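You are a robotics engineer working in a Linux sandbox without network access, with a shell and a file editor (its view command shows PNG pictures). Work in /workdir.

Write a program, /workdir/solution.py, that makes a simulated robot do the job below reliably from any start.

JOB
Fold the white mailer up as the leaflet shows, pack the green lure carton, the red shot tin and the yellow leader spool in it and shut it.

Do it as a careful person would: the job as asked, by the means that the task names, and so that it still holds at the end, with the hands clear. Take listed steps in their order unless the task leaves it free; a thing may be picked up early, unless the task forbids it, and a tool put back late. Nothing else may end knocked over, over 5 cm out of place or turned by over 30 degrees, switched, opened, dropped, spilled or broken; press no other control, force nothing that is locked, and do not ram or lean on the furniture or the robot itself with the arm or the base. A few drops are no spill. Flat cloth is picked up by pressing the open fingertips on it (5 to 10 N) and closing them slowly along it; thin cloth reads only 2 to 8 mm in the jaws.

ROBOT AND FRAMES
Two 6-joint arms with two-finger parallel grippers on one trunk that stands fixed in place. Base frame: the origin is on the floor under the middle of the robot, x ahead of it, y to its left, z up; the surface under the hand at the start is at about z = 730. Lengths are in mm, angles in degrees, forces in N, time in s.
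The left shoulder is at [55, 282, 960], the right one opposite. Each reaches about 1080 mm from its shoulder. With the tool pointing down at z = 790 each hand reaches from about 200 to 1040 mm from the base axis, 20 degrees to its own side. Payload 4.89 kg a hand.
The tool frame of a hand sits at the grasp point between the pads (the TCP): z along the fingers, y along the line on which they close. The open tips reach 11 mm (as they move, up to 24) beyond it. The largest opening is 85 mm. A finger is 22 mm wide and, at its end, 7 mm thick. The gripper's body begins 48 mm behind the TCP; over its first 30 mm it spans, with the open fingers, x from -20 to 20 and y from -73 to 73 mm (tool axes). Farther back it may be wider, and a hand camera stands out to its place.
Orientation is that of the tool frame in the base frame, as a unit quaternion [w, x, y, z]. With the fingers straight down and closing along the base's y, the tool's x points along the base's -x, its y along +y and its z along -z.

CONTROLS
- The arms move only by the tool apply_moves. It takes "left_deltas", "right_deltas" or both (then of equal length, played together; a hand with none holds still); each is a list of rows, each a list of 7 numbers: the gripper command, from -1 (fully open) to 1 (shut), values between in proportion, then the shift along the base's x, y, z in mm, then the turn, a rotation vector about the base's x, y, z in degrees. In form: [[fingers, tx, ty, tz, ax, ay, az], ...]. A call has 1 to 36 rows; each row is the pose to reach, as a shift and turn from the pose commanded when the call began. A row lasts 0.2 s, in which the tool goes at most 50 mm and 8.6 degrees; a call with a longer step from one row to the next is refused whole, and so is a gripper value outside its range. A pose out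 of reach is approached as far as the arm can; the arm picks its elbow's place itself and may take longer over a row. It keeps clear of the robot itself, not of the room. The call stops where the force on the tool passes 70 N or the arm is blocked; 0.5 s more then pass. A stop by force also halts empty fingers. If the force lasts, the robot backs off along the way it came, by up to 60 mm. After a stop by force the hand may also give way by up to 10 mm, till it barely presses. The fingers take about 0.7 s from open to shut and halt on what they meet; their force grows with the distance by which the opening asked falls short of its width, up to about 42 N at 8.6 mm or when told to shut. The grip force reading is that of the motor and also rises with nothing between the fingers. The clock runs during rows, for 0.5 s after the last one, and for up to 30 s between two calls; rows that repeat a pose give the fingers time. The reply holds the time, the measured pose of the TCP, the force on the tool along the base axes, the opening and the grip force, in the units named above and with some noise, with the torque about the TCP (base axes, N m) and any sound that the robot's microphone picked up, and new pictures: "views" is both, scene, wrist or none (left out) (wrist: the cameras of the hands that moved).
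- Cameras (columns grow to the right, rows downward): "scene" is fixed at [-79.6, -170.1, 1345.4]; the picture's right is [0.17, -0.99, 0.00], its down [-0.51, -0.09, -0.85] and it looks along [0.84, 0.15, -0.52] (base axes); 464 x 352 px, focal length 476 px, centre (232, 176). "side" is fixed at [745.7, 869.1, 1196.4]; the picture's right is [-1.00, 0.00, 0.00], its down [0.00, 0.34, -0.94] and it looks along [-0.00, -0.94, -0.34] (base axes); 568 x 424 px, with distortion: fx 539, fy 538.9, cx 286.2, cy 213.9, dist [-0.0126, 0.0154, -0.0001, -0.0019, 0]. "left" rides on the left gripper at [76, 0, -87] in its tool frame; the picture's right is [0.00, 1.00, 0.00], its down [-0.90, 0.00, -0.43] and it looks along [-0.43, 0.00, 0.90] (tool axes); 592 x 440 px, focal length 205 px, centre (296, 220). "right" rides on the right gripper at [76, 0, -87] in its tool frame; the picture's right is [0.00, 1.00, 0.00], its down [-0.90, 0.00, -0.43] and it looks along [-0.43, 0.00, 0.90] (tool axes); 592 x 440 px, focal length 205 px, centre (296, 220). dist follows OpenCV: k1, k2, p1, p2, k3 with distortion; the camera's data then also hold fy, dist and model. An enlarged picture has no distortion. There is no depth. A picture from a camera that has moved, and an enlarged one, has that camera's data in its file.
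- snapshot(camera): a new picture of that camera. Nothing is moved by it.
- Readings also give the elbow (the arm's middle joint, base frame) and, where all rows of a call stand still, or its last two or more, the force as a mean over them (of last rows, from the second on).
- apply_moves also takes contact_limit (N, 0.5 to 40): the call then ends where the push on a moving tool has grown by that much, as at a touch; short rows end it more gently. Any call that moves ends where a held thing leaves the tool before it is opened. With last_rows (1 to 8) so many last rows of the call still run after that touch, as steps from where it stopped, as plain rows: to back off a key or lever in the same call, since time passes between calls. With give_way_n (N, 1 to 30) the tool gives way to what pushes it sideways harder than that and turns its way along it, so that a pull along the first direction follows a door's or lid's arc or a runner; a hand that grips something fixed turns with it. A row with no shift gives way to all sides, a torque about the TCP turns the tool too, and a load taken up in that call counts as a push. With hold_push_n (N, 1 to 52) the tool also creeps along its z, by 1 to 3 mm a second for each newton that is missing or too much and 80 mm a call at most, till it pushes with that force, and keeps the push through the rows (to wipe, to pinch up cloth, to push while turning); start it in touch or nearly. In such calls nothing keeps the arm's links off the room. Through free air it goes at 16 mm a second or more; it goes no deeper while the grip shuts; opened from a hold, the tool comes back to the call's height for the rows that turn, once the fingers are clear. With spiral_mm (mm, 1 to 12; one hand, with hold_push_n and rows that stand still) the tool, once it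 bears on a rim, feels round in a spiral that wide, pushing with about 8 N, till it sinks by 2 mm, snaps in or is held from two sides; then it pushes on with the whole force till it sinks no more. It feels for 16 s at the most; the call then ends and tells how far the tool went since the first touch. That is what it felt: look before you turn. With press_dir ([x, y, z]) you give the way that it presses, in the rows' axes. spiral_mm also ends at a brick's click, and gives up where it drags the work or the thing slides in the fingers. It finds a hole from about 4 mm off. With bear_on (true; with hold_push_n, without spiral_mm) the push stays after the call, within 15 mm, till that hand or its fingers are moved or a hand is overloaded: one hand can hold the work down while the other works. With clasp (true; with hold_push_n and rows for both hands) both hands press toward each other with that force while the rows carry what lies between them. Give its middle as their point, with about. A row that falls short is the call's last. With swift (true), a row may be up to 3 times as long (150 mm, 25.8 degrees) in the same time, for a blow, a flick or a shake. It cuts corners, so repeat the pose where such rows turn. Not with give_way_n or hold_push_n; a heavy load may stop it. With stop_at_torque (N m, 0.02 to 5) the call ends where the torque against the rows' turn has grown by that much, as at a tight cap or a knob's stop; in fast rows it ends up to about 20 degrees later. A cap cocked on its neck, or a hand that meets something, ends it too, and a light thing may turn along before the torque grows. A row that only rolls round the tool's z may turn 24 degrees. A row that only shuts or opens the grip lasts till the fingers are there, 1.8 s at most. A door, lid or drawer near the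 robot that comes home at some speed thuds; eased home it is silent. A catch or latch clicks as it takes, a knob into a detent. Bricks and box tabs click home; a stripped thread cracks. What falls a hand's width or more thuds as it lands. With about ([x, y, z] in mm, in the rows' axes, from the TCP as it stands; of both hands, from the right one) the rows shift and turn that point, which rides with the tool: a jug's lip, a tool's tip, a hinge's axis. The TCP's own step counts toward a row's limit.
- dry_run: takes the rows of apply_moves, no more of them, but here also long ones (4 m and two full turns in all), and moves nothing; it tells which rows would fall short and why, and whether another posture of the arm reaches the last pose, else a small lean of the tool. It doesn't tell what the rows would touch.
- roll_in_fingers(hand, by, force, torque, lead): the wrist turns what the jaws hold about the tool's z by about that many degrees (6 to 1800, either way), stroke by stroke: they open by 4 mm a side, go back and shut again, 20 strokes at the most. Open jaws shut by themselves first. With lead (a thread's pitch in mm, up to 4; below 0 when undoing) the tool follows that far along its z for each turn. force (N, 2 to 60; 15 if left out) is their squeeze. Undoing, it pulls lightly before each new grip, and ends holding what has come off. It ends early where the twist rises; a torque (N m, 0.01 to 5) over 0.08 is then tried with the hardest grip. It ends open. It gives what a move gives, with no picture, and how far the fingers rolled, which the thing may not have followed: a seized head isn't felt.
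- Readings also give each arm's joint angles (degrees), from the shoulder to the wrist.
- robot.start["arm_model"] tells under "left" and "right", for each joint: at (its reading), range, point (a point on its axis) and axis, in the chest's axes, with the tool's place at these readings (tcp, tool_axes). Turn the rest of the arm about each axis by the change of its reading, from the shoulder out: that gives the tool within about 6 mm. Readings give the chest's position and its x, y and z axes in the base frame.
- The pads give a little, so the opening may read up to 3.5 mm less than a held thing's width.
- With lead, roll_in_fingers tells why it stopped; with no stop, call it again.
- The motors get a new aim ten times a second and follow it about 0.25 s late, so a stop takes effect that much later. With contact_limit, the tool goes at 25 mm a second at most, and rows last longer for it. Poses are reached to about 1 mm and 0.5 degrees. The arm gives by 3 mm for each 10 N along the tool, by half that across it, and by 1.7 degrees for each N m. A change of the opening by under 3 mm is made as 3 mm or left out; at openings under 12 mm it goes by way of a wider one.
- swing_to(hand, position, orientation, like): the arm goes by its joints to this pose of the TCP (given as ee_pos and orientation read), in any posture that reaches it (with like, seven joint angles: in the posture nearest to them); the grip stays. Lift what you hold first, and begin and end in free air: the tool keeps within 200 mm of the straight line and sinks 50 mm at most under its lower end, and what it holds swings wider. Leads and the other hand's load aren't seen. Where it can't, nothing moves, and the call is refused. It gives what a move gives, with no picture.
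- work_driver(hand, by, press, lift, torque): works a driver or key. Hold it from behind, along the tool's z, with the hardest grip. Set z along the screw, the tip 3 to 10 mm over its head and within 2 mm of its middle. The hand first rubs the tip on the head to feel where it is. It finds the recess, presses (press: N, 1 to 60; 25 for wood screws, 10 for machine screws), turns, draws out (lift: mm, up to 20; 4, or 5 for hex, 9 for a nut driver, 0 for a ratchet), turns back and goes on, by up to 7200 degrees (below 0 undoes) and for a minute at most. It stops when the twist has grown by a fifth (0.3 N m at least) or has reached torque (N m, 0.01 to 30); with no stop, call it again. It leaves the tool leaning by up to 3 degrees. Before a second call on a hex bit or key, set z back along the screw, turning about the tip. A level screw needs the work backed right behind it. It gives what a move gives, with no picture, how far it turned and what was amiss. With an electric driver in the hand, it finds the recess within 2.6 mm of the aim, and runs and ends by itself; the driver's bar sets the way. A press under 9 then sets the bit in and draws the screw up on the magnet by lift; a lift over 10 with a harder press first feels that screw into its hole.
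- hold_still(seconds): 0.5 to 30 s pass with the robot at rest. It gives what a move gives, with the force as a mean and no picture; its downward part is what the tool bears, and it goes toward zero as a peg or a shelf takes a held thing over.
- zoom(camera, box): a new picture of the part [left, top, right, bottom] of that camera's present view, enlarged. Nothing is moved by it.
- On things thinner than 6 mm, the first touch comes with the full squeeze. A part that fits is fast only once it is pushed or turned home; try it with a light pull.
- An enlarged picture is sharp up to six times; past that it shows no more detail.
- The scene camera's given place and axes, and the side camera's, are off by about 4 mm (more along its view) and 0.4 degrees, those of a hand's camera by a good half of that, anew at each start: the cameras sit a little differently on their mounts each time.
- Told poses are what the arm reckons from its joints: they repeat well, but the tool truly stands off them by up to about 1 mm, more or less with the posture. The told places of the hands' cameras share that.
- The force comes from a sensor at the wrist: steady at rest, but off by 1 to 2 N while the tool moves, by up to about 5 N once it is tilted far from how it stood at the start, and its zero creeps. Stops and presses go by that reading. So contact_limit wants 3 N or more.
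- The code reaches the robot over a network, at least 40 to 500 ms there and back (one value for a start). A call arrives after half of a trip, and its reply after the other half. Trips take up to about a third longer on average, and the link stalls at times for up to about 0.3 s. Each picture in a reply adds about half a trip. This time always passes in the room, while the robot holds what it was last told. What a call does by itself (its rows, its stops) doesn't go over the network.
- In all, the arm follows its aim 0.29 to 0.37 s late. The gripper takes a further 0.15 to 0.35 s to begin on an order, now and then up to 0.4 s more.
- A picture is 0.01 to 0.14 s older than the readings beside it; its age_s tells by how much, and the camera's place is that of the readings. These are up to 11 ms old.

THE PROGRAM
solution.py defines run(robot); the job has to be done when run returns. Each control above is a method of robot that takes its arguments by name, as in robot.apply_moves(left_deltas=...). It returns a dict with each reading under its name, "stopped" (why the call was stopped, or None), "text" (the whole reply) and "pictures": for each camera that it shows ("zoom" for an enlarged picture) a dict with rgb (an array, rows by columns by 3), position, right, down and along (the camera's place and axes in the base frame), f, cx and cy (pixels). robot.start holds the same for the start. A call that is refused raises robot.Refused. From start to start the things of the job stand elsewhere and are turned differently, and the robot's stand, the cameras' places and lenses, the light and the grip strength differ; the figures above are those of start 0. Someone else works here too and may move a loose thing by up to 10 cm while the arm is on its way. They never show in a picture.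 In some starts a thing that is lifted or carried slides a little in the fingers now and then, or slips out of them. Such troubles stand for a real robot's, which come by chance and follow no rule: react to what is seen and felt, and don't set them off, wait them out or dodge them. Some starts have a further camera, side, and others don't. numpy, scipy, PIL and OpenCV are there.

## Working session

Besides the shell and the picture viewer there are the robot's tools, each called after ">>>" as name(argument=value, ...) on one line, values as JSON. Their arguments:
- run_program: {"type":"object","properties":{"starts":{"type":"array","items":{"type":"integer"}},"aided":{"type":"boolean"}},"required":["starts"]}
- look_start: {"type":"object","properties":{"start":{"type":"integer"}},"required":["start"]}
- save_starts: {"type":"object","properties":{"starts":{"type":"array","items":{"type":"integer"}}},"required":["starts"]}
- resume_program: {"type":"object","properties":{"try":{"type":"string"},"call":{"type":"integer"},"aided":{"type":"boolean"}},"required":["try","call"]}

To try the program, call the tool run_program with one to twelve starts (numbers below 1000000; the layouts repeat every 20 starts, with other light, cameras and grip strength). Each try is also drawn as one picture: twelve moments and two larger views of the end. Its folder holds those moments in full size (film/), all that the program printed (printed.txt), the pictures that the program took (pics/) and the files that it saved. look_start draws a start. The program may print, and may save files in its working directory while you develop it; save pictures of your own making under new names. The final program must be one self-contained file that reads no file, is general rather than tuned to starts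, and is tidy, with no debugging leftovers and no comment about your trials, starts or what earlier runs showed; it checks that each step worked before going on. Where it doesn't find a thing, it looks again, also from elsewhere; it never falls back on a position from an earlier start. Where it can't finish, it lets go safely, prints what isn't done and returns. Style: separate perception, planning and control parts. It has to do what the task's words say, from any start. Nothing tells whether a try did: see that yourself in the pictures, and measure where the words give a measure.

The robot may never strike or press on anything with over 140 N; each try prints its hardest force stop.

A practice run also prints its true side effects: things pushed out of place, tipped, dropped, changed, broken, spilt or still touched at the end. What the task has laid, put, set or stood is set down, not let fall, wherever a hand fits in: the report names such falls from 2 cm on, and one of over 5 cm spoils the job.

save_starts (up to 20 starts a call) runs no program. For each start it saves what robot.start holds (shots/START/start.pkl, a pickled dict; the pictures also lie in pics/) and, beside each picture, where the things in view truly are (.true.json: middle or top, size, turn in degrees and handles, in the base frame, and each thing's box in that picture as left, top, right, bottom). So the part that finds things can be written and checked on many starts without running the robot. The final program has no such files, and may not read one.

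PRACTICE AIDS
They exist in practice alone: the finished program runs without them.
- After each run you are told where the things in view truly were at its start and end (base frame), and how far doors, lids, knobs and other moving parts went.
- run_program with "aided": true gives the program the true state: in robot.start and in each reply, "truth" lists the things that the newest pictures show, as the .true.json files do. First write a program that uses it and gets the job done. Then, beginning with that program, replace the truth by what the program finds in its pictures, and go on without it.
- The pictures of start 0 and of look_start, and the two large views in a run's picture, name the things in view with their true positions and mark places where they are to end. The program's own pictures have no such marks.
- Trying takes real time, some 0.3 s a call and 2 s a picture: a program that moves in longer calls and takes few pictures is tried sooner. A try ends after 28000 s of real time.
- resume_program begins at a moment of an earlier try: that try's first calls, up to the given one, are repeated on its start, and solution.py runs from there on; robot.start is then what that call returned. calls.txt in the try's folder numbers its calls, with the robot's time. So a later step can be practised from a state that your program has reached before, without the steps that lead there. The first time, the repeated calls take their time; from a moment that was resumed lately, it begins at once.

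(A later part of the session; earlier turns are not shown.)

```bash
cd /workdir && cat src/b_see.py && cat tmp/t_blank.py
```

```text
# ======================================================================================================================
# Perception
# ======================================================================================================================

class View:
    """A picture with its camera. `mount` is a shift (mm) and a turn (degrees) of the camera in its own axes."""

    def __init__(self, camera, picture):
        self.camera, self.data = camera, picture
        self.rgb = np.asarray(picture['rgb'], np.float32)
        self.position = np.asarray(picture['position'], float)
        self.axes = np.array([picture['right'], picture['down'], picture['along']], float)
        self.blue = cv2.GaussianBlur(self.rgb[..., 2], (0, 0), 0.5)

    def eye(self, mount):
        return self.position + mount[:3] @ self.axes

    def project(self, points, mount):
        """Pixels of points in the base frame; those behind the camera land far outside the picture."""
        local = (points - self.eye(mount)) @ self.axes.T
        local = local - np.cross(np.radians(mount[3:6]), local)
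        depth = np.maximum(local[..., 2], 1e-3)
        x, y = np.clip(local[..., 0] / depth, -3, 3), np.clip(local[..., 1] / depth, -3, 3)
        data = self.data
        if data.get('dist') is not None:
            k1, k2, p1, p2, k3 = data['dist']
            r2 = np.minimum(x * x + y * y, 1.5)
            gain = 1 + k1 * r2 + k2 * r2 ** 2 + k3 * r2 ** 3
            x, y = x * gain + 2 * p1 * x * y + p2 * (r2 + 2 * x * x), y * gain + 2 * p2 * x * y + p1 * (r2 + 2 * y * y)
        return np.stack([data['cx'] + data['f'] * x, data['cy'] + data.get('fy', data['f']) * y], -1) - 0.5

    def contains(self, pixels, border=3):
        height, width = self.blue.shape
        return np.all((pixels > border) & (pixels < (width - 1 - border, height - 1 - border)), -1)


def sample(image, pixels):
    """The image's values at a two-dimensional array of pixels; 0 outside."""
    return cv2.remap(image, np.ascontiguousarray(pixels, np.float32), None, cv2.INTER_LINEAR)


def colours(rgb):
    """Masks of the colours that matter here."""
    red, green, blue = np.moveaxis(rgb, -1, 0) + 1
    g, b = green / red, blue / red
    return {'wood': (red > 35) & (g > 0.38) & (g < 0.70) & (b < 0.75 * g),
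            'white': (blue > 85) & (b > 0.74) & (b < 1.25) & (g > 0.85) & (g < 1.15),
            'red': (red > 60) & (g < 0.5) & (b > 0.8 * g),
            'yellow': (red > 85) & (g > 0.76) & (g < 1.2) & (b < 0.45),
            'green': (green > 18) & (g > 1.35) & (green > 0.95 * blue),
            'dark': rgb.max(-1) < 35}


class Grid:
    """A raster over the table, in the base frame."""

    def __init__(self, low, high, step):
        self.low, self.step = np.asarray(low, float), step
        self.xy = np.stack(np.meshgrid(*(np.arange(a, b, step) for a, b in zip(low, high))), -1).astype(float)

    def at(self, height):
        return np.dstack([self.xy, np.full(self.xy.shape[:2], TABLE + height)])

    def cells(self, points):
        return (points[..., :2] - self.low) / self.step


def paint(outlines, yaw, step, radius):
    """A square mask, centred on the origin, of outlines turned by yaw."""
    half = int(radius / step)
    mask = np.zeros((2 * half + 1, 2 * half + 1), np.uint8)
    for outline in outlines:
        points = np.asarray(outline, float)[:, :2] @ rot(Z, yaw)[:2, :2].T / step + half
        cv2.fillPoly(mask, [np.round(points * 16).astype(np.int32)], 1, shift=4)
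    return mask


class Outline:
    """Points along the edges of all panels, and which of them a camera can make out."""

    def __init__(self):
        self.labels = np.full((620, 620), -1, np.int16)
        for index, panel in enumerate(PANELS.values()):
            self.labels[paint([panel.outline], 0, 1, 310)[:620, :620] > 0] = index
        names = list(PANELS)
        parents = np.array([names.index(p.parent) if p.parent else -2 for p in PANELS.values()] + [-2])
        points, normals, owners = [], [], []
        for index, panel in enumerate(PANELS.values()):
            corners = np.array(panel.outline, float)
            sense = np.sign(cv2.contourArea(corners.astype(np.float32), True))
            for a, b in zip(corners, np.roll(corners, -1, 0)):
                count = max(int(np.linalg.norm(b - a) / 5), 1)
                points += [(*(a + (b - a) * (k + 0.5) / count), MID) for k in range(count)]
                normals += [sense * unit(vec(b[1] - a[1], a[0] - b[0], 0))] * count
                owners += [index] * count
        self.points, self.normals, self.owners = np.array(points), np.array(normals), np.array(owners)
        beside = self.label(self.points + 1.2 * self.normals)
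        self.crease = (parents[beside] == self.owners) | (parents[self.owners] == beside)

    def label(self, points):
        cells = np.clip(np.round(points[..., :2]).astype(int) + 310, 0, 619)
        return self.labels[cells[..., 1], cells[..., 0]]

    def first_hit(self, eye, points, turns, shifts):
        """How far along the rays from the eye through the points the first panel lies (1 is at the point)."""
        start = np.einsum('pi,pij->pj', eye - shifts, turns)[:, None]
        rays = (points - eye) @ turns
        reach = (MID - start[..., 2]) / np.where(abs(rays[..., 2]) < 1e-6, 1e-6, rays[..., 2])
        on_panel = self.label(start + np.clip(reach, -9, 9)[..., None] * rays) == np.arange(len(turns))[:, None]
        return np.where(on_panel & (reach > 0), reach, np.inf).min(0)

    def seen(self, mailer, eye, only=None):
        """Edges where white card ends for this eye: (panel, point and direction on the flat blank, a point inside)."""
        keep = slice(None) if only is None else np.isin(self.owners, [list(PANELS).index(n) for n in only])
        owners, points, normals, crease = self.owners[keep], self.points[keep], self.normals[keep], self.crease[keep]
        turns, shifts = fold_panels(mailer.angles)
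        eye = mailer.frame.from_base(eye)
        toward = unit(np.einsum('ni,nij->nj', eye - shifts[owners], turns[owners]) - points)
        along = np.cross(Z, normals)
        across = unit(np.cross(along, toward)) * np.sign(toward[:, 2:])
        edge = points + MID * np.where(crease[:, None], across, np.sign(toward[:, 2:]) * Z)

        def hit(flat):
            return self.first_hit(eye, np.einsum('nij,nj->ni', turns[owners], flat) + shifts[owners], turns, shifts)

        open_to_view = (hit(edge - 2.5 * normals) > 0.975) & (hit(edge + 2 * across) > 0.975)
        silhouette = np.isinf(hit(edge + 3 * across))
        cut_face = ~crease & (np.sum(toward * normals, 1) > 0.35)
        good = open_to_view & (abs(toward[:, 2]) > 0.12) & (silhouette | cut_face)
        return owners[good], edge[good], along[good], (edge - across)[good]


Edges = namedtuple('Edges', 'view owners points pixels normals')


class Eyes:
    """Finds the mailer and the items in pictures, and learns how the hands' cameras sit on their mounts."""

    MOUNT_SPREAD = vec(2, 2, 2, 0.3, 0.3, 0.3)

    def __init__(self):
        self.outline = Outline()
        self.mounts = {camera: np.zeros(6) for camera in ('left', 'right', 'scene', 'side')}

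    def from_above(self, view, points):
        """The view's colour masks at a raster of points."""
        pixels = view.project(points, self.mounts[view.camera])
        masks = colours(sample(view.rgb, pixels))
        inside = view.contains(pixels, 1)
        return {name: mask & inside for name, mask in masks.items()} | {'seen': inside & ~masks['dark']}

    def find_blank(self, views):
        """The frame in which the flat blank's outline best parts white from wood, and how well it does (0 to 1)."""
        grid = Grid((0, -800), (1200, 800), 6)
        masks = [self.from_above(view, grid.at(2 * MID)) for view in views]
        wood, white = (sum(m[name].astype(np.float32) for m in masks) for name in ('wood', 'white'))
        evidence = (white - wood) / np.maximum(white + wood, 1)
        best = (-1, None)
        for yaw in range(0, 360, 4):
            body = paint([p.outline for p in PANELS.values()], yaw, grid.step, 330)
            inner, outer = body - cv2.erode(body, None, iterations=2), cv2.dilate(body, None, iterations=2) - body
            kernel = inner / inner.sum() - outer / outer.sum()
            score = cv2.filter2D(evidence, -1, kernel.astype(np.float32), borderType=cv2.BORDER_CONSTANT) / 2
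            cell = np.unravel_index(score.argmax(), score.shape)
            if score[cell] > best[0]:
                best = (float(score[cell]), Frame(*grid.xy[cell], yaw))
        return best[1], best[0]

    @staticmethod
    def placed(mailer, owners, points):
        turns, shifts = fold_panels(mailer.angles)
        return mailer.frame.to_base(np.einsum('nij,nj->ni', turns[owners], points) + shifts[owners])

    def expected_edges(self, mailer, view, only=None):
        """Where the mailer's edges should be in the view, leaving out those that the black hands hide."""
        mount = self.mounts[view.camera]
        owners, points, along, inside = self.outline.seen(mailer, view.eye(mount), only)
        pixels, ahead, inner = (view.project(self.placed(mailer, owners, p), mount)
                                for p in (points, points + along, inside))
        normals = unit((ahead - pixels)[:, ::-1] * (1, -1) + 1e-9)
        normals *= np.sign(np.sum(normals * (pixels - inner), 1))[:, None]
        keep = view.contains(pixels)
        if keep.any():
            around = sample(view.rgb, pixels[:, None] + normals[:, None] * vec(-5, -2.5)[:, None])
            keep &= around.max((1, 2)) > 32
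        return Edges(view, owners[keep], points[keep], pixels[keep], normals[keep])

    @staticmethod
    def contrast(edges, reach):
        """How sharply white ends (0 to 1) at offsets across the edges; also the offsets and the blue's slope there."""
        offsets = np.arange(-reach - 1.5, reach + 1.6, 0.5)
        blue = sample(edges.view.blue, edges.pixels[:, None] + edges.normals[:, None] * offsets[:, None])
        inside, outside = blue[:, :-6], np.minimum(blue[:, 5:-1], blue[:, 6:])
        strength = np.clip(np.log((inside + 12) / (outside + 12)) / 0.6, 0, 1) * (inside > 45)
        return strength, offsets[3:-3], blue[:, 2:-4] - blue[:, 4:-2]

    def found_edges(self, edges, reach):
        """The edges moved to where the picture has them; those without a clear step there are left out."""
        if not len(edges.pixels):
            return edges
        strength, offsets, slope = self.contrast(edges, reach)
        peaks = (slope[:, 1:-1] >= slope[:, :-2]) & (slope[:, 1:-1] > slope[:, 2:]) & (slope[:, 1:-1] > 6)
        merit = peaks * strength[:, 1:-1] * (1 - 0.3 * abs(offsets[1:-1]) / reach)
        rows, best = np.arange(len(merit)), merit.argmax(1) + 1
        before, peak, after = (slope[rows, best + k] for k in (-1, 0, 1))
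        offset = offsets[best] + 0.25 * (after - before) / np.maximum(2 * peak - before - after, 1e-3)
        keep = merit.max(1) > 0.35
        pixels = edges.pixels + edges.normals * offset[:, None]
        return Edges(edges.view, edges.owners[keep], edges.points[keep], pixels[keep], edges.normals[keep])

    def fit(self, mailer, views, creases=(), reaches=(8, 4, 2.5), calibrate=False):
        """Fits the mailer's frame and the named creases to the views' edges, with `calibrate` the mounts too."""
        cameras = sorted({view.camera for view in views}) if calibrate else []
        spread = np.concatenate([(30, 30, 10), [8] * len(creases)] + [self.MOUNT_SPREAD] * len(cameras))
        prior = np.concatenate([(0, 0, 0), [mailer.angles.get(c, 0) for c in creases], np.zeros(6 * len(cameras))])
        values = np.concatenate([prior[:3 + len(creases)]] + [self.mounts[c] for c in cameras])

        def unpack(v):
            mounts = dict(zip(cameras, v[3 + len(creases):].reshape(-1, 6)))
            return Mailer(mailer.frame.moved(*v[:3]), mailer.angles | dict(zip(creases, v[3:]))), self.mounts | mounts

        def errors(v, found):
            guess, mounts = unpack(v)
            return np.concatenate([
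                np.sum((e.view.project(self.placed(guess, e.owners, e.points), mounts[e.view.camera]) - e.pixels)
                       * e.normals, 1) for e in found])

        for reach in reaches:
            guess, self.mounts = unpack(values)
            found = [self.found_edges(self.expected_edges(guess, view), reach) for view in views]
            error = errors(values, found)
            slopes = np.array([errors(values + step, found) - error for step in 0.01 * np.eye(len(values))]).T / 0.01
            change = np.zeros(len(values))
            for scale in np.geomspace(reach / 2, 0.6, 8):
                weights = 1 / (1 + ((error + slopes @ change) / scale) ** 2) / 4
                change = -np.linalg.solve((slopes.T * weights) @ slopes + np.diag(spread ** -2.0),
                                          (slopes.T * weights) @ error + (values - prior) / spread ** 2)
            values = values + change
        guess, self.mounts = unpack(values)
        return guess

    def support(self, mailer, views, only=None, reach=1.5):
        """For each expected edge point, how clearly the views show it (0 to 1)."""
        expected = [self.expected_edges(mailer, view, only) for view in views]
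        return np.concatenate([self.contrast(e, reach)[0].max(1) for e in expected if len(e.pixels)] + [np.zeros(0)])

    def agreement(self, mailer, views, only=None):
        """The share of the expected edges that the views show."""
        support = self.support(mailer, views, only)
        return support.sum() / (len(support) + 3)
import sys,pickle,time; sys.path.insert(0,'tmp'); import common
for f in ('a_base','b_see'): exec(open(f'src/{f}.py').read())
np.set_printoptions(precision=1,suppress=True,linewidth=200)
for i in range(20):
    st=pickle.load(open(f'shots/{i}/start.pkl','rb')); o,th=common.frame_from_truth(common.all_truth(i)); T=Frame(*o,np.degrees(th))
    t=time.time(); E=Eyes(); V=[View(k,p) for k,p in st['pictures'].items()]
    F,q=E.find_blank(V); t1=time.time()-t
    H=[v for v in V if v.camera in('left','right')]
    m=E.fit(Mailer(F),H,reaches=(12,8,4,2.5),calibrate=True)
    print(i,T.offset(F),round(q,2),T.offset(m.frame),[round(E.agreement(m,[v]),2) for v in H],E.mounts['left'],E.mounts['right'],round(t1,1),round(time.time()-t,1))
```

```bash
cd /workdir && cat dev/lib.py dev/s1.py dev/s2.py
```

```text
import numpy as np, cv2, json, re
from scipy.spatial.transform import Rotation as Rot
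from PIL import Image
np.set_printoptions(precision=1, suppress=True, linewidth=200)
def A(*a): return np.array(a,float)
def unit(v): v=np.asarray(v,float); return v/np.linalg.norm(v)
def rot(axis,deg): return Rot.from_rotvec(unit(axis)*np.radians(deg)).as_matrix()
def quat2R(q): return Rot.from_quat([q[1],q[2],q[3],q[0]]).as_matrix()
X,Y,Z=np.eye(3)
TIP=24.0
def tool(xdir,lean=0,toward=None):
    """fingers down, camera on side xdir; then body leans by `lean` deg toward horizontal direction `toward`"""
    x=unit(xdir); z=-Z; R=np.column_stack([x,np.cross(z,x),z])
    if lean: R=rot(np.cross(Z,toward),lean)@R
    return R
def hd(deg): return A(np.cos(np.radians(deg)),np.sin(np.radians(deg)),0)
class Abort(Exception): pass
class Rig:
    def __init__(s,robot):
        s.robot=robot; s.last=robot.start; s.cmd={}; s.grip={}; s.n=0; s.tiles=[]
        for h in ('left','right'):
            s.cmd[h]=s.meas_base(h); s.grip[h]=float(np.clip(1-2*robot.start[h+'_grip_width']/85,-1,1))
            if s.grip[h]>0.9: s.grip[h]=1.
        s.o=np.zeros(3); s.F=np.eye(3)
    def set_frame(s,o,th): s.o=np.array([o[0],o[1],730.]); s.F=rot(Z,np.degrees(th))
    def meas_base(s,h): return np.array(s.last[h+'_ee_pos'],float),quat2R(s.last[h+'_orientation'])
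    def to_local(s,pr): p,R=pr; return s.F.T@(p+R[:,2]*TIP-s.o), s.F.T@R
    def to_base(s,p,R): Rb=s.F@R; return s.F@p+s.o-Rb[:,2]*TIP,Rb
    def meas(s,h): return s.to_local(s.meas_base(h))
    def pose(s,h): return s.to_local(s.cmd[h])
    def force(s,h): return s.F.T@np.array(s.last[h+'_wrist_force'])
    def go(s,left=None,right=None,step=40,ang=8,**kw):
        """waypoints (tip, R, grip); None keeps the value. Both lists have equal length or one is missing."""
        ways={h:w for h,w in (('left',left),('right',right)) if w is not None}
        ways={h:([w] if isinstance(w,tuple) else list(w)) for h,w in ways.items()}
        n=max(len(w) for w in ways.values())
        cur={h:(*s.pose(h),s.grip[h]) for h in ways}; rows={h:[] for h in ways}
        for i in range(n):
            nxt={};k=1
            for h,w in ways.items():
                t=list(w[min(i,len(w)-1)]); t+= [None]*(3-len(t))
                t=[c if v is None else v for v,c in zip(t,cur[h])]; t[0]=np.array(t[0],float); nxt[h]=t
                rv=Rot.from_matrix(t[1]@cur[h][1].T).as_rotvec()
                d=np.linalg.norm(t[0]-cur[h][0])+TIP*np.linalg.norm(rv)*.3
                k=max(k,int(np.ceil(d/step-1e-6)),int(np.ceil(np.degrees(np.linalg.norm(rv))/ang-1e-6)))
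            for h,t in nxt.items():
                rv=Rot.from_matrix(t[1]@cur[h][1].T).as_rotvec()
                for j in range(1,k+1):
                    f=j/k
                    rows[h].append((*s.to_base(cur[h][0]+(t[0]-cur[h][0])*f,Rot.from_rotvec(rv*f).as_matrix()@cur[h][1]),t[2]))
                cur[h]=t
        N=len(next(iter(rows.values())))
        a=0
        while a<N:
            args={}
            for h,r in rows.items():
                p0,R0=s.cmd[h]
                args[h+'_deltas']=[[float(g),*map(float,p-p0),*map(float,np.degrees(Rot.from_matrix(R@R0.T).as_rotvec()))] for p,R,g in r[a:a+36]]
            s.last=s.robot.apply_moves(**args,**kw); s.n+=1
            if s.last.get('heard'): print('   heard',s.last['heard'])
            for h,r in rows.items():
                p,R,g=r[a:a+36][-1]; s.cmd[h]=(p,R); s.grip[h]=g
            if s.last['stopped'] and 'left the tool' in s.last['text']:
                k=int(re.search(r'stopped in row (\d+)',s.last['text']).group(1)); print('   LEFT TOOL row',k,s.last['stopped'])
                for h in rows: s.cmd[h]=s.meas_base(h)
                a+=max(k-1,0); continue
            if 'out of reach' in s.last['text'] or (s.last['stopped'] and 'contact_limit' not in kw):
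                s.rep('ABORT'); raise Abort
            if s.last['stopped']:
                for h in rows: s.cmd[h]=s.meas_base(h)
                return s.last['stopped']
            a+=36
    def bear(s,h,n=20,rows=5):
        s.last=s.robot.apply_moves(**{h+'_deltas':[[s.grip[h],0,0,0,0,0,0]]*rows},hold_push_n=n,bear_on=True,press_dir=[0,0,-1]); s.n+=1
        s.cmd[h]=s.meas_base(h)
    def extra(s): return [l.replace('the force on the tool changed by as much as was asked; the commanded pose now lies on the row\'s line, as far along as the tool got','TOUCH')[:400] for l in s.last['text'].split('\n') if not l.startswith(('left_','right_','chest','time','left joints','right joints','truth','heard'))]
    def rep(s,tag,*hands):
        out=f'{tag} t={s.last["time_s"]}'
        for h in hands or ('left','right'):
            out+=f' | {h[0]} tip{s.meas(h)[0]} err{s.meas(h)[0]-s.pose(h)[0]} F{s.force(h)} w{s.last[h+"_grip_width"]}'
        print(out,*s.extra())
    def project(s,c,P):
        d=s.F@P+s.o-c['position']; z=d@c['along']
        return c['cx']+c['f']*(d@c['right'])/z, c['cy']+c['f']*(d@c['down'])/z, z
    def shot(s,tag,P=(0,0,40),r=170,cams=('scene','side')):
        for cam in cams:
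            c=s.cams[cam]; u,v,z=s.project(c,A(*P)); h,w=c['shape'][:2]
            hw=r*c['f']/z; hh=hw*h/w
            u=min(max(u,hw),w-hw); v=min(max(v,hh),h-hh)
            rep=s.robot.zoom(camera=cam,box=[int(u-hw),int(v-hh),int(u+hw),int(v+hh)]); s.n+=1
            s.tile(tag,rep['pictures']['zoom']['rgb'])
            s.note(rep)
        s.angles(tag)
    def tile(s,tag,rgb):
        im=cv2.resize(np.array(rgb),(464,352),interpolation=cv2.INTER_AREA)
        cv2.putText(im,tag,(4,18),0,.6,(0,0,0),4); cv2.putText(im,tag,(4,18),0,.6,(0,255,255),1)
        s.tiles.append(im); k=min(len(s.tiles),s.cols); t=s.tiles+[np.zeros_like(im)]*(-len(s.tiles)%k)
        Image.fromarray(np.vstack([np.hstack(t[i:i+k]) for i in range(0,len(t),k)])).save('sheet.jpg',quality=88)
    cols=4
    def note(s,rep):
        if not hasattr(s,'truth'): s.truth={}
        for t in rep.get('truth',[]): s.truth[t['name']]=(t,s.n)
    def angles(s,tag):
        o=[]
        for n,(t,k) in sorted(s.truth.items()):
            if s.n-k>2: continue
            if 'now' in t and abs(t['now'])>0.5: o.append(''.join(w[0] for w in n.split()[2:]).upper()+('id' if n.endswith('lid') else '')+f'={t["now"]:.0f}')
            if n=='white mailer': o.append(f"M{s.F.T@(np.array(t['centre'])-s.o)} yaw{(t['yaw']-np.degrees(np.arctan2(s.F[1,0],s.F[0,0]))+180)%360-180:.0f} tilt{t['tilt']}")
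        print('   ',tag,' '.join(o))
def frame_from_truth(things):
    loc={'white mailer':(0,0),'white mailer lid':(0,174.5),'white mailer back wall':(0,88.2),'white mailer front wall':(0,-88),'white mailer tuck flap':(0,257.3),'white mailer right outer wall':(125,0),'white mailer left outer wall':(-125,0),'white mailer right inner wall':(194.2,0),'white mailer left inner wall':(-194.2,0),'white mailer right wall top':(160,0),'white mailer left wall top':(-160,0),'white mailer right back ear':(115,86.6),'white mailer left back ear':(-115,86.6),'white mailer right lid wing':(105.3,174.8),'white mailer left lid wing':(-105.3,174.8)}
    d={t['name']:t for t in things}
    P=np.array([loc[n] for n in loc if n in d]);B=np.array([d[n]['centre'][:2] for n in loc if n in d])
    a=P-P.mean(0);b=B-B.mean(0)
    th=np.arctan2((a[:,0]*b[:,1]-a[:,1]*b[:,0]).sum(),(a*b).sum())
    R=np.array([[np.cos(th),-np.sin(th)],[np.sin(th),np.cos(th)]])
    return B.mean(0)-R@P.mean(0),th
def make(robot,start):
    s=Rig(robot); d=STARTS[start]; s.set_frame(d['o'],d['th'])
    s.cams={k:{kk:(np.array(vv) if isinstance(vv,list) else vv) for kk,vv in v.items()} for k,v in d['cams'].items()}
    s.note(robot.start)
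    return s
def half_open(w): return w/2
def gcmd(w): return float(np.clip(1-2*w/85.,-1,1))
import pickle, base64
class Counting:
    "dev: counts calls and stores the rig's state before each one (= state after the previous)"
    def __init__(s,robot,n0=0): s._r=robot; s.k=n0; s.rig=None; s.states={}
    def keep(s):
        g=s.rig
        if g is not None:
            s.states[s.k]=dict(cmd={h:(p.tolist(),R.tolist()) for h,(p,R) in g.cmd.items()},grip=dict(g.grip),o=g.o.tolist(),F=g.F.tolist())
            json.dump(s.states,open('states.json','w'))
    def __getattr__(s,n):
        v=getattr(s._r,n)
        if n in ('start','Refused'): return v
        def f(**kw):
            s.keep(); s.k+=1; return v(**kw)
        return f
def begin(robot,start=6):
    st=globals().get('STATE'); c=Counting(robot,st['k'] if st else 0); s=make(c,start); c.rig=s
    if st:
        s.cmd={h:(np.array(p),np.array(R)) for h,(p,R) in st['cmd'].items()}; s.grip=st['grip']; s.o=np.array(st['o']); s.F=np.array(st['F']); s.truth={}
    return s

def run(robot):
    s=begin(robot)
    try: main(s)
    except Abort: s.shot('abort',(0,0,60),220)
def reach(w): return 24.4-57.15*(1-np.sqrt(1-((w/2-5.6)/57.15)**2))
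def pad_edge(R,w,toward):
    "offset from the closed-tip point to the inner edge of the fingertip on side `toward`"
    return R[:,2]*(reach(w)-TIP)+R[:,1]*np.sign(R[:,1]@toward)*w/2
def lean(xdir,lx=0,ly=0):
    a=np.hypot(lx,ly); return tool(xdir,a,A(lx,ly,0)) if a else tool(xdir)
def cs(a): return np.cos(np.radians(a)),np.sin(np.radians(a))
HY=56.4; HX=93.2; MID=1.5
def swing(P,H,u,a): return H+rot(np.cross(u,Z),a)@(P-H)
def on_face(H,u,r,a,off=1.5):
    c,s_=cs(a); return H+r*(u*c+Z*s_)+off*(u*s_-Z*c)
def relocate(s,cam='side',show=True):
    rep=s.robot.snapshot(camera=cam); s.n+=1; s.note(rep); s.last=rep if 'left_ee_pos' in rep else s.last
    truth_frame(s)
    if show: s.angles('loc')
def truth_frame(s):
    T={n:t for n,(t,k) in s.truth.items() if s.n-k<=2}
    loc={'white mailer back wall':(0,HY),'white mailer front wall':(0,-HY),'white mailer right outer wall':(HX,0),'white mailer left outer wall':(-HX,0)}
    P=[];B=[]
    if 'white mailer' in T: P=[(0,0)];B=[T['white mailer']['centre'][:2]]
    for n,p in loc.items():
        if n in T: P.append(p); B.append(T[n]['pivot'][:2])
    for side,sg in (('right',1),('left',-1)):
        o=T.get(f'white mailer {side} outer wall')
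        if o and abs(o['now'])<3:
            for n,x in (('inner wall',194.2),('wall top',159.7)):
                t=T.get(f'white mailer {side} {n}')
                if t: P.append((sg*x,0)); B.append(t['centre'][:2])
    if len(P)<2: print('   no frame'); return
    P=np.array(P,float);B=np.array(B,float);a=P-P.mean(0);b=B-B.mean(0)
    th=np.arctan2((a[:,0]*b[:,1]-a[:,1]*b[:,0]).sum(),(a*b).sum())
    R=np.array([[np.cos(th),-np.sin(th)],[np.sin(th),np.cos(th)]]); o=B.mean(0)-R@P.mean(0)
    print('   moved',(s.F.T@(np.r_[o,730]-s.o))[:2],round(float((np.degrees(th-np.arctan2(s.F[1,0],s.F[0,0]))+180)%360-180),1),end='')
    s.set_frame(o,th)
def ang(s,n): return s.truth['white mailer '+n][0]['now']
def let_go(s,h,z=90):
    p,R=s.pose(h); s.go(**{h:[(p+Z*25,),(p+Z*z,),(p+Z*z,)]},step=45); s.cmd[h]=s.meas_base(h)
def resume(robot,start=6):
    s=make(robot,start); s.truth={}; relocate(s); return s
def press(s,h,p,R,z=90,n=30):
    s.go(**{h:[(A(p[0],p[1],z),R,1),(A(p[0],p[1],9),)]},step=45); s.bear(h,n,5)
def peel_path(H,u,edge,nrm,pre,angles):
    return [swing(edge-nrm*d+Z*MID,H,u,a)-Z*(MID+1)*cs(a)[0]+u*0 for a,d in zip(angles,pre)]
def front_lift(s):
    w=60; H=A(-25,-HY,MID); u=-Y; E=A(-25,-119.4,0)
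    R=tool(-X,5,u); d=pad_edge(R,w,u)
    s.go(left=(E+u*6+Z*90-d,R,gcmd(w)),right=(A(50,30,90),lean(X,25,15),1),step=45)
    s.go(left=(E+u*6+Z*6-d,),right=(A(50,30,9),),step=30); s.bear('right',35,5)
    s.go(left=[(E+u*5-Z-d,),(E+u*2-Z-d,)]+[(p-d,) for p in peel_path(H,u,E,u,[6]*6,[0,0,3,6,10,15])],step=4)
    s.go(left=[(p-d,) for p in peel_path(H,u,E,u,[6]*7,[22,32,45,58,70,80,90])],step=12)
    s.rep('90','left')
    edge=lambda a,dz=10: on_face(H,u,63,a)-Z*dz
    R0=tool(-X); d0=pad_edge(R0,w,u)
    s.go(left=[(p-d,) for p in (on_face(H,u,63,70),on_face(H,u,68,50),on_face(H,u,76,36),on_face(H,u,76,22),edge(42,12))]+[(edge(62,20)-d0,R0),(A(-25,-HY,30),)],step=16)
    s.go(left=[(A(-25,-HY,30),None,1)]*4)
    s.rep('pinch','left')
def floor_swing(s,top=115):
    let_go(s,'right',30)
    s.go(right=[(A(60,106,30),lean(X,28,26)),(A(60,106,10),)],step=30); s.bear('right',30,5)
    def pose(b,shift=A(0,0,0)):
        l=0.22*b; c,s_=cs(b); cl,sl=cs(l)
        return A(-25,HY-2*HY*c+28.5*sl,MID+2*HY*s_+28.5*cl)+shift,lean(-X,0,l)
    s.go(left=[pose(b) for b in np.linspace(0,top,12)[1:]]+[pose(top)],step=25)
    s.rep('top'); s.shot('top',(30,50,100),200,('scene',))
    s.go(left=[pose(b) for b in np.linspace(top,56,5)[1:]],step=30)
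    let_go(s,'right',30); s.go(right=[(A(190,110,90),),(A(200,120,230),tool(X))],step=45)
    sh=A(25,-15,0); H=A(-25,-HY,MID)+sh
    s.go(left=[pose(b,sh*(1-b/56)) for b in np.linspace(56,0,6)[1:]]+[(on_face(H,-Y,28.5,68,0),lean(-X,0,-22))],step=25); s.rep('down','left')
    s.go(left=[(None,None,gcmd(36))]*3+[(s.pose('left')[0]-Y*8,None,gcmd(60))]*2+[(s.pose('left')[0]-Y*35+Z*70,)],step=30)
def back_fold(s):
    H=A(30,HY,MID); u=Y
    R=tool(X); a0=ang(s,'back wall')-6
    s.go(left=(A(-148,-5,100),lean(-X,-25,0),1),right=(on_face(H,u,200,a0,0)+Y*50+Z*60+X*100,R,1),step=45)
    s.go(left=(A(-148,-5,10),),right=(on_face(H,u,200,a0,0)+Y*45,),step=45); s.bear('left',40,5)
    s.go(right=[(on_face(H,u,r,a,o),lean(X,0,l)) for r,a,o,l in ((195,65,22,0),(180,80,22,8),(160,92,15,18),(130,96,10,28),(90,98,7,30),(52,100,7,30))],step=25)
    s.rep('100','right'); s.shot('100',(0,0,100),200,('side',))
    s.go(right=[(on_face(H,u,r,a,o),lean(X,0,l)) for r,a,o,l in ((51,115,6,24),(51,130,5,18),(51,142,4,14),(51,153,3,12),(51,163,3,10),(51,168,3,10))],step=15)
    s.rep('168','right'); s.shot('168',(0,-30,40),200)
    s.go(right=[(on_face(H,u,r,a,o),lean(X,0,l)) for r,a,o,l in ((51,150,4,14),(51,125,6,22),(52,100,8,30),(55,78,22,30))]+[(A(30,130,150),),(A(60,130,260),R)],step=35)
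def fingerpts():
    o=[(0,6.5),(7,6.5),(7,13),(40,13),(48,30),(80,60),(100,60)]; P=[]
    for (s0,y0),(s1,y1) in zip(o,o[1:]):
        for f in np.linspace(0,1,int(np.hypot(s1-s0,y1-y0))+2):
            s_=s0+(s1-s0)*f; y=y0+(y1-y0)*f; x=11 if s_<=40 else 19.5
            P+=[(a*x,b*y,-s_) for a in (-1,1) for b in (-1,1)]
    return np.array(P)
FP=fingerpts()
def touch(H,d,n,r,R,L=1e3,smax=100,gap=1.5):
    "tip position: at r along d from H, off along n so that the finger just touches the panel (length L)"
    P=FP[-FP[:,2]<=smax]@R.T; P=P[r+P@d<=L]
    return H+d*r+n*(gap+(-P@n).max())
PX=-30; PL=15
def held(s,lift=0,fwd=0,x=None,l=None):
    x=PX if x is None else x; l=PL if l is None else l
    R=rot(X,fwd)@lean(np.sign(x)*X,np.sign(x)*l,0); return A(x,-HY,MID+lift)+rot(X,fwd)@A(0,0,28.5),R
def front_lift(s):
    w=60; H=A(PX,-HY,MID); u=-Y; E=A(PX,-119.4,0)
    R=tool(-X,5,u); d=pad_edge(R,w,u)
    s.go(left=(E+u*6+Z*90-d,R,gcmd(w)),right=(A(50,30,90),lean(X,25,15),1),step=45)
    s.go(left=(E+u*6+Z*6-d,),right=(A(50,30,9),),step=30); s.bear('right',35,5)
    s.go(left=[(E+u*5-Z-d,),(E+u*2-Z-d,)]+[(p-d,) for p in peel_path(H,u,E,u,[6]*6,[0,0,3,6,10,15])],step=4)
    s.go(left=[(p-d,) for p in peel_path(H,u,E,u,[6]*7,[22,32,45,58,70,80,90])],step=12)
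    edge=lambda a,dz=10: on_face(H,u,63,a)-Z*dz
    p0,R0=held(s); d0=pad_edge(R0,w,u)
    s.go(left=[(p-d,) for p in (on_face(H,u,63,70),on_face(H,u,68,50),on_face(H,u,76,36),on_face(H,u,76,22),edge(42,12))]+[(edge(62,20)-d0,R0),(p0,)],step=16)
    s.go(left=[(p0,None,1)]*4)
    s.rep('pinch','left')

def shift_frame(s,d,yaw=0): s.set_frame(s.o+s.F@A(d[0],d[1],0),np.arctan2(s.F[1,0],s.F[0,0])+np.radians(yaw))
def floor_swing(s,top=98,sh=(0,-35)):
    let_go(s,'right',30)
    s.go(right=[(A(60,106,30),lean(X,28,22)),(A(60,106,10),)],step=30); s.bear('right',30,5)
    def pose(b,f=0):
        c,s_=cs(b); p,R=held(s,fwd=-0.1*b)
        return p+A(0,2*HY*(1-c),2*HY*s_)+A(*sh,0)*f,R
    s.go(left=[pose(b) for b in np.linspace(0,top,11)[1:]]+[pose(top)]+[pose(b) for b in np.linspace(top,45,5)[1:]],step=30)
    let_go(s,'right',30); s.go(right=[(A(190,110,90),lean(X,15,0)),(A(200,120,200),tool(X))],step=45)
    s.go(left=[pose(b,1-b/45) for b in np.linspace(45,0,5)[1:]],step=25); shift_frame(s,sh); s.rep('down','left')
def back_fold(s):
    H=A(35,HY,MID); u=Y
    def edge(a,l,out=0):
        R=lean(X,0,l); return on_face(H,u,226+out,a,0)+R[:,2]*26+R@A(0,np.sign(R[:,1]@Y)*11,0),R,1
    def face(r,a,l):
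        R=lean(X,0,l); c,s_=cs(a); return touch(H,A(0,c,s_),A(0,s_,-c),r,R,L=229),R,1
    p=edge(33,0,14)[0]
    s.go(right=[(p+Z*50+X*100,tool(X),1),(p+X*60,),(p,)],left=held(s,fwd=25),step=45)
    s.go(right=[edge(37,0),edge(46,0),edge(56,8),edge(66,18),face(170,72,30),face(130,80,38),face(85,88,42),face(52,94,42)],step=22)
    s.rep('94'); s.shot('94',(0,0,100),200,('scene',))
    s.go(right=[(on_face(H,u,r,a,o),lean(X,0,l)) for r,a,o,l in ((51,115,6,42),(51,130,5,42),(51,142,4,42),(51,150,4,42))],step=15)
    s.rep('150'); s.shot('150',(0,0,70),200,('scene',))
    s.go(left=held(s,fwd=-3),right=[(on_face(H,u,51,156,4),lean(X,0,44))],step=15,ang=5)
    s.rep('156'); s.shot('156',(0,0,70),200)
    s.go(left=held(s),right=[(on_face(H,u,r,a,o),lean(X,0,l)) for r,a,o,l in ((51,140,4,46),(51,120,6,50),(52,100,8,54),(46,80,12,56))]+[(A(100,100,30),lean(X,20,54)),(A(165,100,30),lean(X,30,35)),(A(165,100,30),lean(X,27,-15))],step=35)
def ear(s,h,sg,e,top=155,tag=None):
    def wp(a,lx,ly,r=34,z=20,gap=1.5):
        c,s_=cs(a); R=lean(sg*X,sg*lx,ly); H=A(sg*90,e*(HY+(.14*z if e>0 else 0)),z)
        return touch(H,A(sg*c,-e*s_,0),A(sg*s_,e*c,0),r,R,L=51,smax=24 if a<40 else 38,gap=gap),R,1
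    if e>0:
        way=[wp(-24,27,-15,48,25,6),wp(0,27,-15,46,24),wp(30,25,-15,42,22),wp(60,20,-14,38),wp(90,14,-12),wp(120,8,-12,z=18),wp(140,5,-12,z=17),wp(top,5,-12,z=17)]
        s.go(**{h:[(way[0][0]+sg*X*35+Z*5,*way[0][1:])]},step=45)
        back=[wp(130,8,-12),wp(100,12,-12),wp(72,16,-12)]
    else:
        way=[wp(-15,5,0,38,28,6)]+[wp(a,5,0,z=28) for a in (0,30,60,90,120,140,top)]
        s.go(**{h:[(way[0][0]+Z*65,*way[0][1:])]},step=45)
        back=[wp(a,5,0,z=28) for a in (130,100,72)]
    s.go(**{h:way},step=22); s.rep('ear',h)
    if tag: s.shot(tag,(sg*50,0,40),150,('scene',))
    s.go(**{h:back+[(back[-1][0]+A(sg*25,0,70),)]},step=30)
```

```bash
cd /workdir && cat dev/s3.py dev/s4.py dev/s5.py dev/s6.py dev/e_close.py; cat b.sh
```

```text
def carry(s,h,dx,dy,yaw,lift=4):
    p,R=s.pose(h); n=int(max(np.hypot(dx,dy)/25,abs(yaw)/6))+1
    W=[(rot(Z,yaw*f+1e-9)@p+A(dx*f,dy*f,lift),rot(Z,yaw*f+1e-9)@R) for f in np.linspace(0,1,n+1)]
    s.go(**{h:W+[(W[-1][0]-Z*lift,)]}); shift_frame(s,(dx,dy),yaw)
def side(s,h,sg,first,shots=()):
    o='left' if h=='right' else 'right'; u=sg*X; hp,hR=s.pose(o)
    H=A(sg*HX,0,MID)
    def shot(t,P):
        s.rep(t)
        if t in shots: s.shot(t,P,150,('scene',))
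    if first:
        B=A(0,HY,MID); tilt=lambda f:rot(X,-33*f+1e-9); F=A(0,-HY,MID)
        holder=lambda f:(hp+B+tilt(f)@(F-B)-F,hR)
    else:
        B=A(-sg*HX,0,0); tilt=lambda f:rot(Y,-sg*10*f+1e-9)
        holder=lambda f:(B+tilt(f)@(hp-B),tilt(f)@hR)
    def edge(f,a,r=103):
        R=lean(-Y,0,-45); return B+tilt(f)@(on_face(H-Y*52,u,r,a)-B)+R[:,2]*22+R[:,0]*11+u*10,R,1
    def face(a,l,y,r=108):
        R=lean(-Y,0,-l); c,s_=cs(a); return touch(H+Y*y,u*c+Z*s_,u*s_-Z*c,r,R,L=130,smax=30),R,1
    def bend(b,l,y,r=42):
        R=lean(-Y,0,-l); c,s_=cs(b); c2,s2=cs(b/2)
        return touch(A(sg*(HX-6.7*s2),y,64.6+6.7*c2),-u*s_+Z*c,u*c+Z*s_,r,R,L=61,smax=30),R,1
    p,R,_=edge(1,0)
    s.go(**{h:[(A(sg*190,-70,130),R,1),(p-Y*35+Z*10,),(p-Y*35-Z*9,),(p-Z*9,)],o:[holder(0),holder(1)]},step=40)
    shot('lift',(sg*150,0,40))
    K=((.94,3),(.76,12),(.52,24),(.24,37),(0,50))
    s.go(**{h:[edge(*k) for k in K],o:[holder(k[0]) for k in K]},step=16)
    shot('50',(sg*120,0,50))
    s.go(**{h:[edge(0,64,112),face(78,40,-38,102),face(92,32,-30),bend(25,24,-22),bend(45,16,-14),bend(62,8,-6),bend(78,0,0,40)]},step=17)
    shot('over',(sg*80,0,60))
    roll_in(s,h,sg,shot)
def roll_in(s,h,sg,shot):
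    u=sg*X
    R=lean(-Y,0,0); z0=s.pose(h)[0][2]
    def jaw(xi,z,w): return A(sg*xi,0,z)-pad_edge(R,w,-u),R,gcmd(w)
    s.go(**{h:[jaw(49,z0,w) for w in (8,16,24,32,40,48,56,62,66,66)]+[jaw(50,56,66)]+
      [jaw(*k) for k in ((50,55,60),(50,54,53),(50,52,46),(51,45,45),(52,38,43.5),(56,32,39.5),(60,27,35.5),(66,24,29.5),(72,22,23.5),(72,22,23.5))]},step=12)
    shot('down',(sg*80,0,60))
    s.go(**{h:[jaw(78,21,17.5),jaw(84,21,11.5)]+[(A(sg*90,0,21),R,1)]*3})
    shot('shut',(sg*80,0,60))
    s.go(**{h:[(None,R,gcmd(20))]*3+[(A(sg*90,0,80),),(None,R,1),(None,R,1),(A(sg*90,0,68),),(A(sg*90,0,61),)]+[(A(sg*90,0,55),)]*3+[(A(sg*90,0,80),)]})
    shot('click',(sg*80,0,60))
def grab_side(s,h,sg):
    R=lean(-Y,0,0)
    s.go(**{h:[(A(sg*90,0,85),R,gcmd(30))]*3+[(A(sg*90,0,30),)]+[(None,R,1)]*4}); s.rep('grab',h)
def tabpos(s,sg):
    n='left' if sg<0 else 'right'; O,T,I=[ang(s,f'{n} {k}') for k in ('outer wall','wall top','inner wall')]
    x=HX; z=MID
    for L,a in ((63.1,O),(6.7,O+T),(64.2,O+T+I)): x+=L*cs(a)[0]; z+=L*cs(a)[1]
    print(f'      O{O:.1f} T{T:.1f} I{I:.1f} tab x{x:.2f} z{z:.2f} grip{s.last["left_gripper_force"]},{s.last["right_gripper_force"]}')
def mirror(sg,x,y,z,yaw,lx,ly,g=1):
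    return A(sg*x,y,z),lean(hd(yaw)*A(sg,1,1),sg*lx,ly),g
def ear_wp(e,a,r,z,yaw,lx,ly,gap=1.5,smax=None,wall=90):
    c,s_=cs(a); R=lean(hd(yaw),lx,ly); H=A(90,e*(HY+z*cs(wall)[0]),z)
    p=touch(H,A(c,-e*s_,0),A(s_,e*c,0),r,R,L=51,smax=smax or 54-z,gap=gap)
    return (round(p[0]),round(p[1]),z,yaw,lx,ly)
BACK_EAR=[ear_wp(1,*k,wall=84) for k in ((-25,48,30,-30,30,-18,6),(0,46,26,-30,30,-18),(30,44,20,-40,26,-16),(60,42,16,-55,20,-14),(90,40,12,-70,12,-12),(120,38,10,-85,6,-12),(145,38,10,-90,4,-12),(172,38,10,-90,4,-12))]
FRONT_EAR=[ear_wp(-1,*k) for k in ((-12,40,28,-90,5,0,6),(0,40,26,-90,5,0),(30,40,22,-90,5,0),(60,40,20,-90,5,0),(90,38,18,-90,5,0),(120,36,16,-90,5,4),(145,36,16,-90,5,10),(168,36,16,-90,5,12))]
def ears(s,h,sg,shots=True):
    M=lambda k,d=(0,0,0):mirror(sg,k[0]+d[0],k[1]+d[1],k[2]+d[2],*k[3:])
    s.go(**{h:[M(BACK_EAR[0],(42,0,10))]+[M(k) for k in BACK_EAR[:1]]},step=40)
    if shots: s.shot('ear0',(sg*90,50,60),170,('scene',))
    s.go(**{h:[M(k) for k in BACK_EAR[1:]]+[M(BACK_EAR[-1])]},step=22); s.rep('bear',h)
    if shots: s.shot('bear',(sg*50,30,40),150,('scene',))
    s.go(**{h:[M(k) for k in BACK_EAR[-2:3:-1]]+[M((112,12,14,-90,8,-5)),M((122,0,75,-90,5,0)),M(FRONT_EAR[0],(0,0,47))]+[M(k) for k in FRONT_EAR]+[M(FRONT_EAR[-1])]},step=24); s.rep('fear',h)
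    if shots: s.shot('fear',(sg*50,0,40),150,('scene',))
    s.go(**{h:[M(k) for k in FRONT_EAR[-2:3:-1]]+[M((115,-20,22,-90,5,0)),M((150,-50,90,-90,5,-10))]},step=30)
    if shots: s.shot('ears',(sg*50,0,40),150,('scene',))
def local(s,p,yaw): return s.F.T@(A(*p,730)-s.o), yaw-np.degrees(np.arctan2(s.F[1,0],s.F[0,0]))
def pack(s,p,yaw,w,zb,grip=8,drop=0,tag=''):
    "yaw: direction of the camera side (item's long axis); zb: height of the surface it is set on"
    R=tool(hd(yaw)); e=TIP-reach(w); R2=tool(-X); wo=min(w+30,85)
    P=A(p[0],p[1],grip-e)
    s.go(left=[(A(-90,-60,170),),(P+Z*140,R,gcmd(wo)),(P+Z*30,),(P,)]+[(P,R,gcmd(w-9))]*4,step=45); s.rep('grip','left')
    Q=A(0,0,zb+grip-e+drop)
    s.go(left=[(P+Z*40,),(P+Z*125,),(A(0,0,125),R2),(Q+Z*15,),(Q,),(Q,)],step=40); s.rep('set','left'); None
    s.go(left=[(Q,R2,gcmd(w+6))]*3); s.rep('open','left'); s.go(left=[(A(0,0,130),)],step=30)
HL=A(0,58.6,64.5)
def lidR(e): return rot(X,90-e+1e-9)
def lidP(e,x,d,s_): return HL+lidR(e)@A(x,-d,s_)
def tuck_grip(sg,e,t=0,r=36,x=45,out=20,press=0,g=1):
    Rt=lidR(e-t); return lidP(e,sg*x,0,109.6-press)+Rt@A(0,0,r),Rt@lean(sg*X,sg*out,0),g
def wing_wp(sg,e,a,r,lx,ly,gap=1.5,s_=62):
    c,n=cs(a); L=lidR(e); R=L@lean(-Y,sg*lx,-ly)
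    return touch(lidP(e,sg*82,0,s_),L@A(sg*c,-n,0),L@A(sg*n,c,0),r,R,L=53,smax=28,gap=gap),R,1
WING=((-10,42,20,0,5),(0,42,20,0),(30,42,20,5),(60,42,20,12),(90,40,18,20),(120,40,15,28),(150,40,12,34),(176,40,12,36))
def wing_path(sg,e):
    W=[wing_wp(sg,e,*k) for k in WING]
    return [(W[0][0]+lidR(e)@A(sg*40,0,60),*W[0][1:])]+W+W[-1:],W[-2:3:-1]+[wing_wp(sg,e,65,50,20,12,6),(lidP(e,sg*150,50,130),W[3][1])]
def corner(e,t,rl,rt,x=0):
    "open jaws astride the tuck crease: one tip on the lid, rl from the crease, the other on the tuck, rt from it"
    a=lidP(e,x,-1.5,109.6-rl); b=lidP(e,x,0,109.6)+lidR(e-t)@A(0,1.5,rt)
    w=np.linalg.norm(a-b); y=(a-b)/w; z=np.cross(-X,y); R=np.column_stack([-X,y,z])
    return (a+b)/2+z*(TIP-reach(w)),R,gcmd(w)
def tuck_push(e,t,l,r=34):
    "closed fingertip on the tuck's outer face"
    Rt=lidR(e-t); R=lean(-X,0,-l)
    return touch(lidP(e,0,0,109.6),Rt@Z,Rt@Y,r,R,L=56,smax=40),R,1
def astride(e,t,rl=26,rt=32,lo=0):
    p,R,g=corner(e,t,rl,rt); w=(1-g)*42.5; l=np.degrees(np.arctan2(R[1,2],-R[2,2]))
    if l<lo:
        b=p+pad_edge(R,w,-Y); R=lean(-X,0,-lo); w=min(w,38); p=b-pad_edge(R,w,-Y)
    return p,R,gcmd(w)
def lid_push(e,l,w,rl=26):
    R=lean(-X,0,-l); return lidP(e,0,-1.5,109.6-rl)-pad_edge(R,w,Y),R,gcmd(w)
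def main(s):
    def st(t,P=(0,20,110),cams=('scene',),r=190,**kw):
        s.go(**kw); s.rep(t); s.shot(t,P,r,cams)
    shift_frame(s,(-2,5))
    st('45',left=[astride(*k) for k in ((74,75),(65,92),(55,108),(45,118),(45,118))],step=12,cams=('side',))
    st('24',left=[astride(*k) for k in ((35,120),(24,116))],step=12,cams=('side',),P=(0,0,70),r=150)
    st('0',left=[lid_push(22,20,48),lid_push(16,10,54),lid_push(8,5,54),lid_push(0,0,54),lid_push(-2,0,54),lid_push(-2,0,54)],step=10,cams=('side',),P=(0,0,70),r=150)
    st('off',left=[(s.pose('left')[0]+Z*80,)],right=[(A(0,110,60),)],cams=('scene','side'),P=(0,0,70),r=150)
    s.last=s.robot.hold_still(seconds=5); s.shot('5s',(0,0,70),150,('side',))
#!/bin/bash
# usage: [FROM=run:call] ./b.sh files...
cat dev/starts.py dev/lib.py "$@" > solution.py
if [ -n "$FROM" ]; then python3 - <<P >> solution.py
import json,glob
r,k="$FROM".split(':'); d=json.load(open(glob.glob(f'runs/{r}*/states.json')[0]))[k]; d['k']=int(k); print('STATE=',repr(d))
P
fi
python3 -m py_compile solution.py
```

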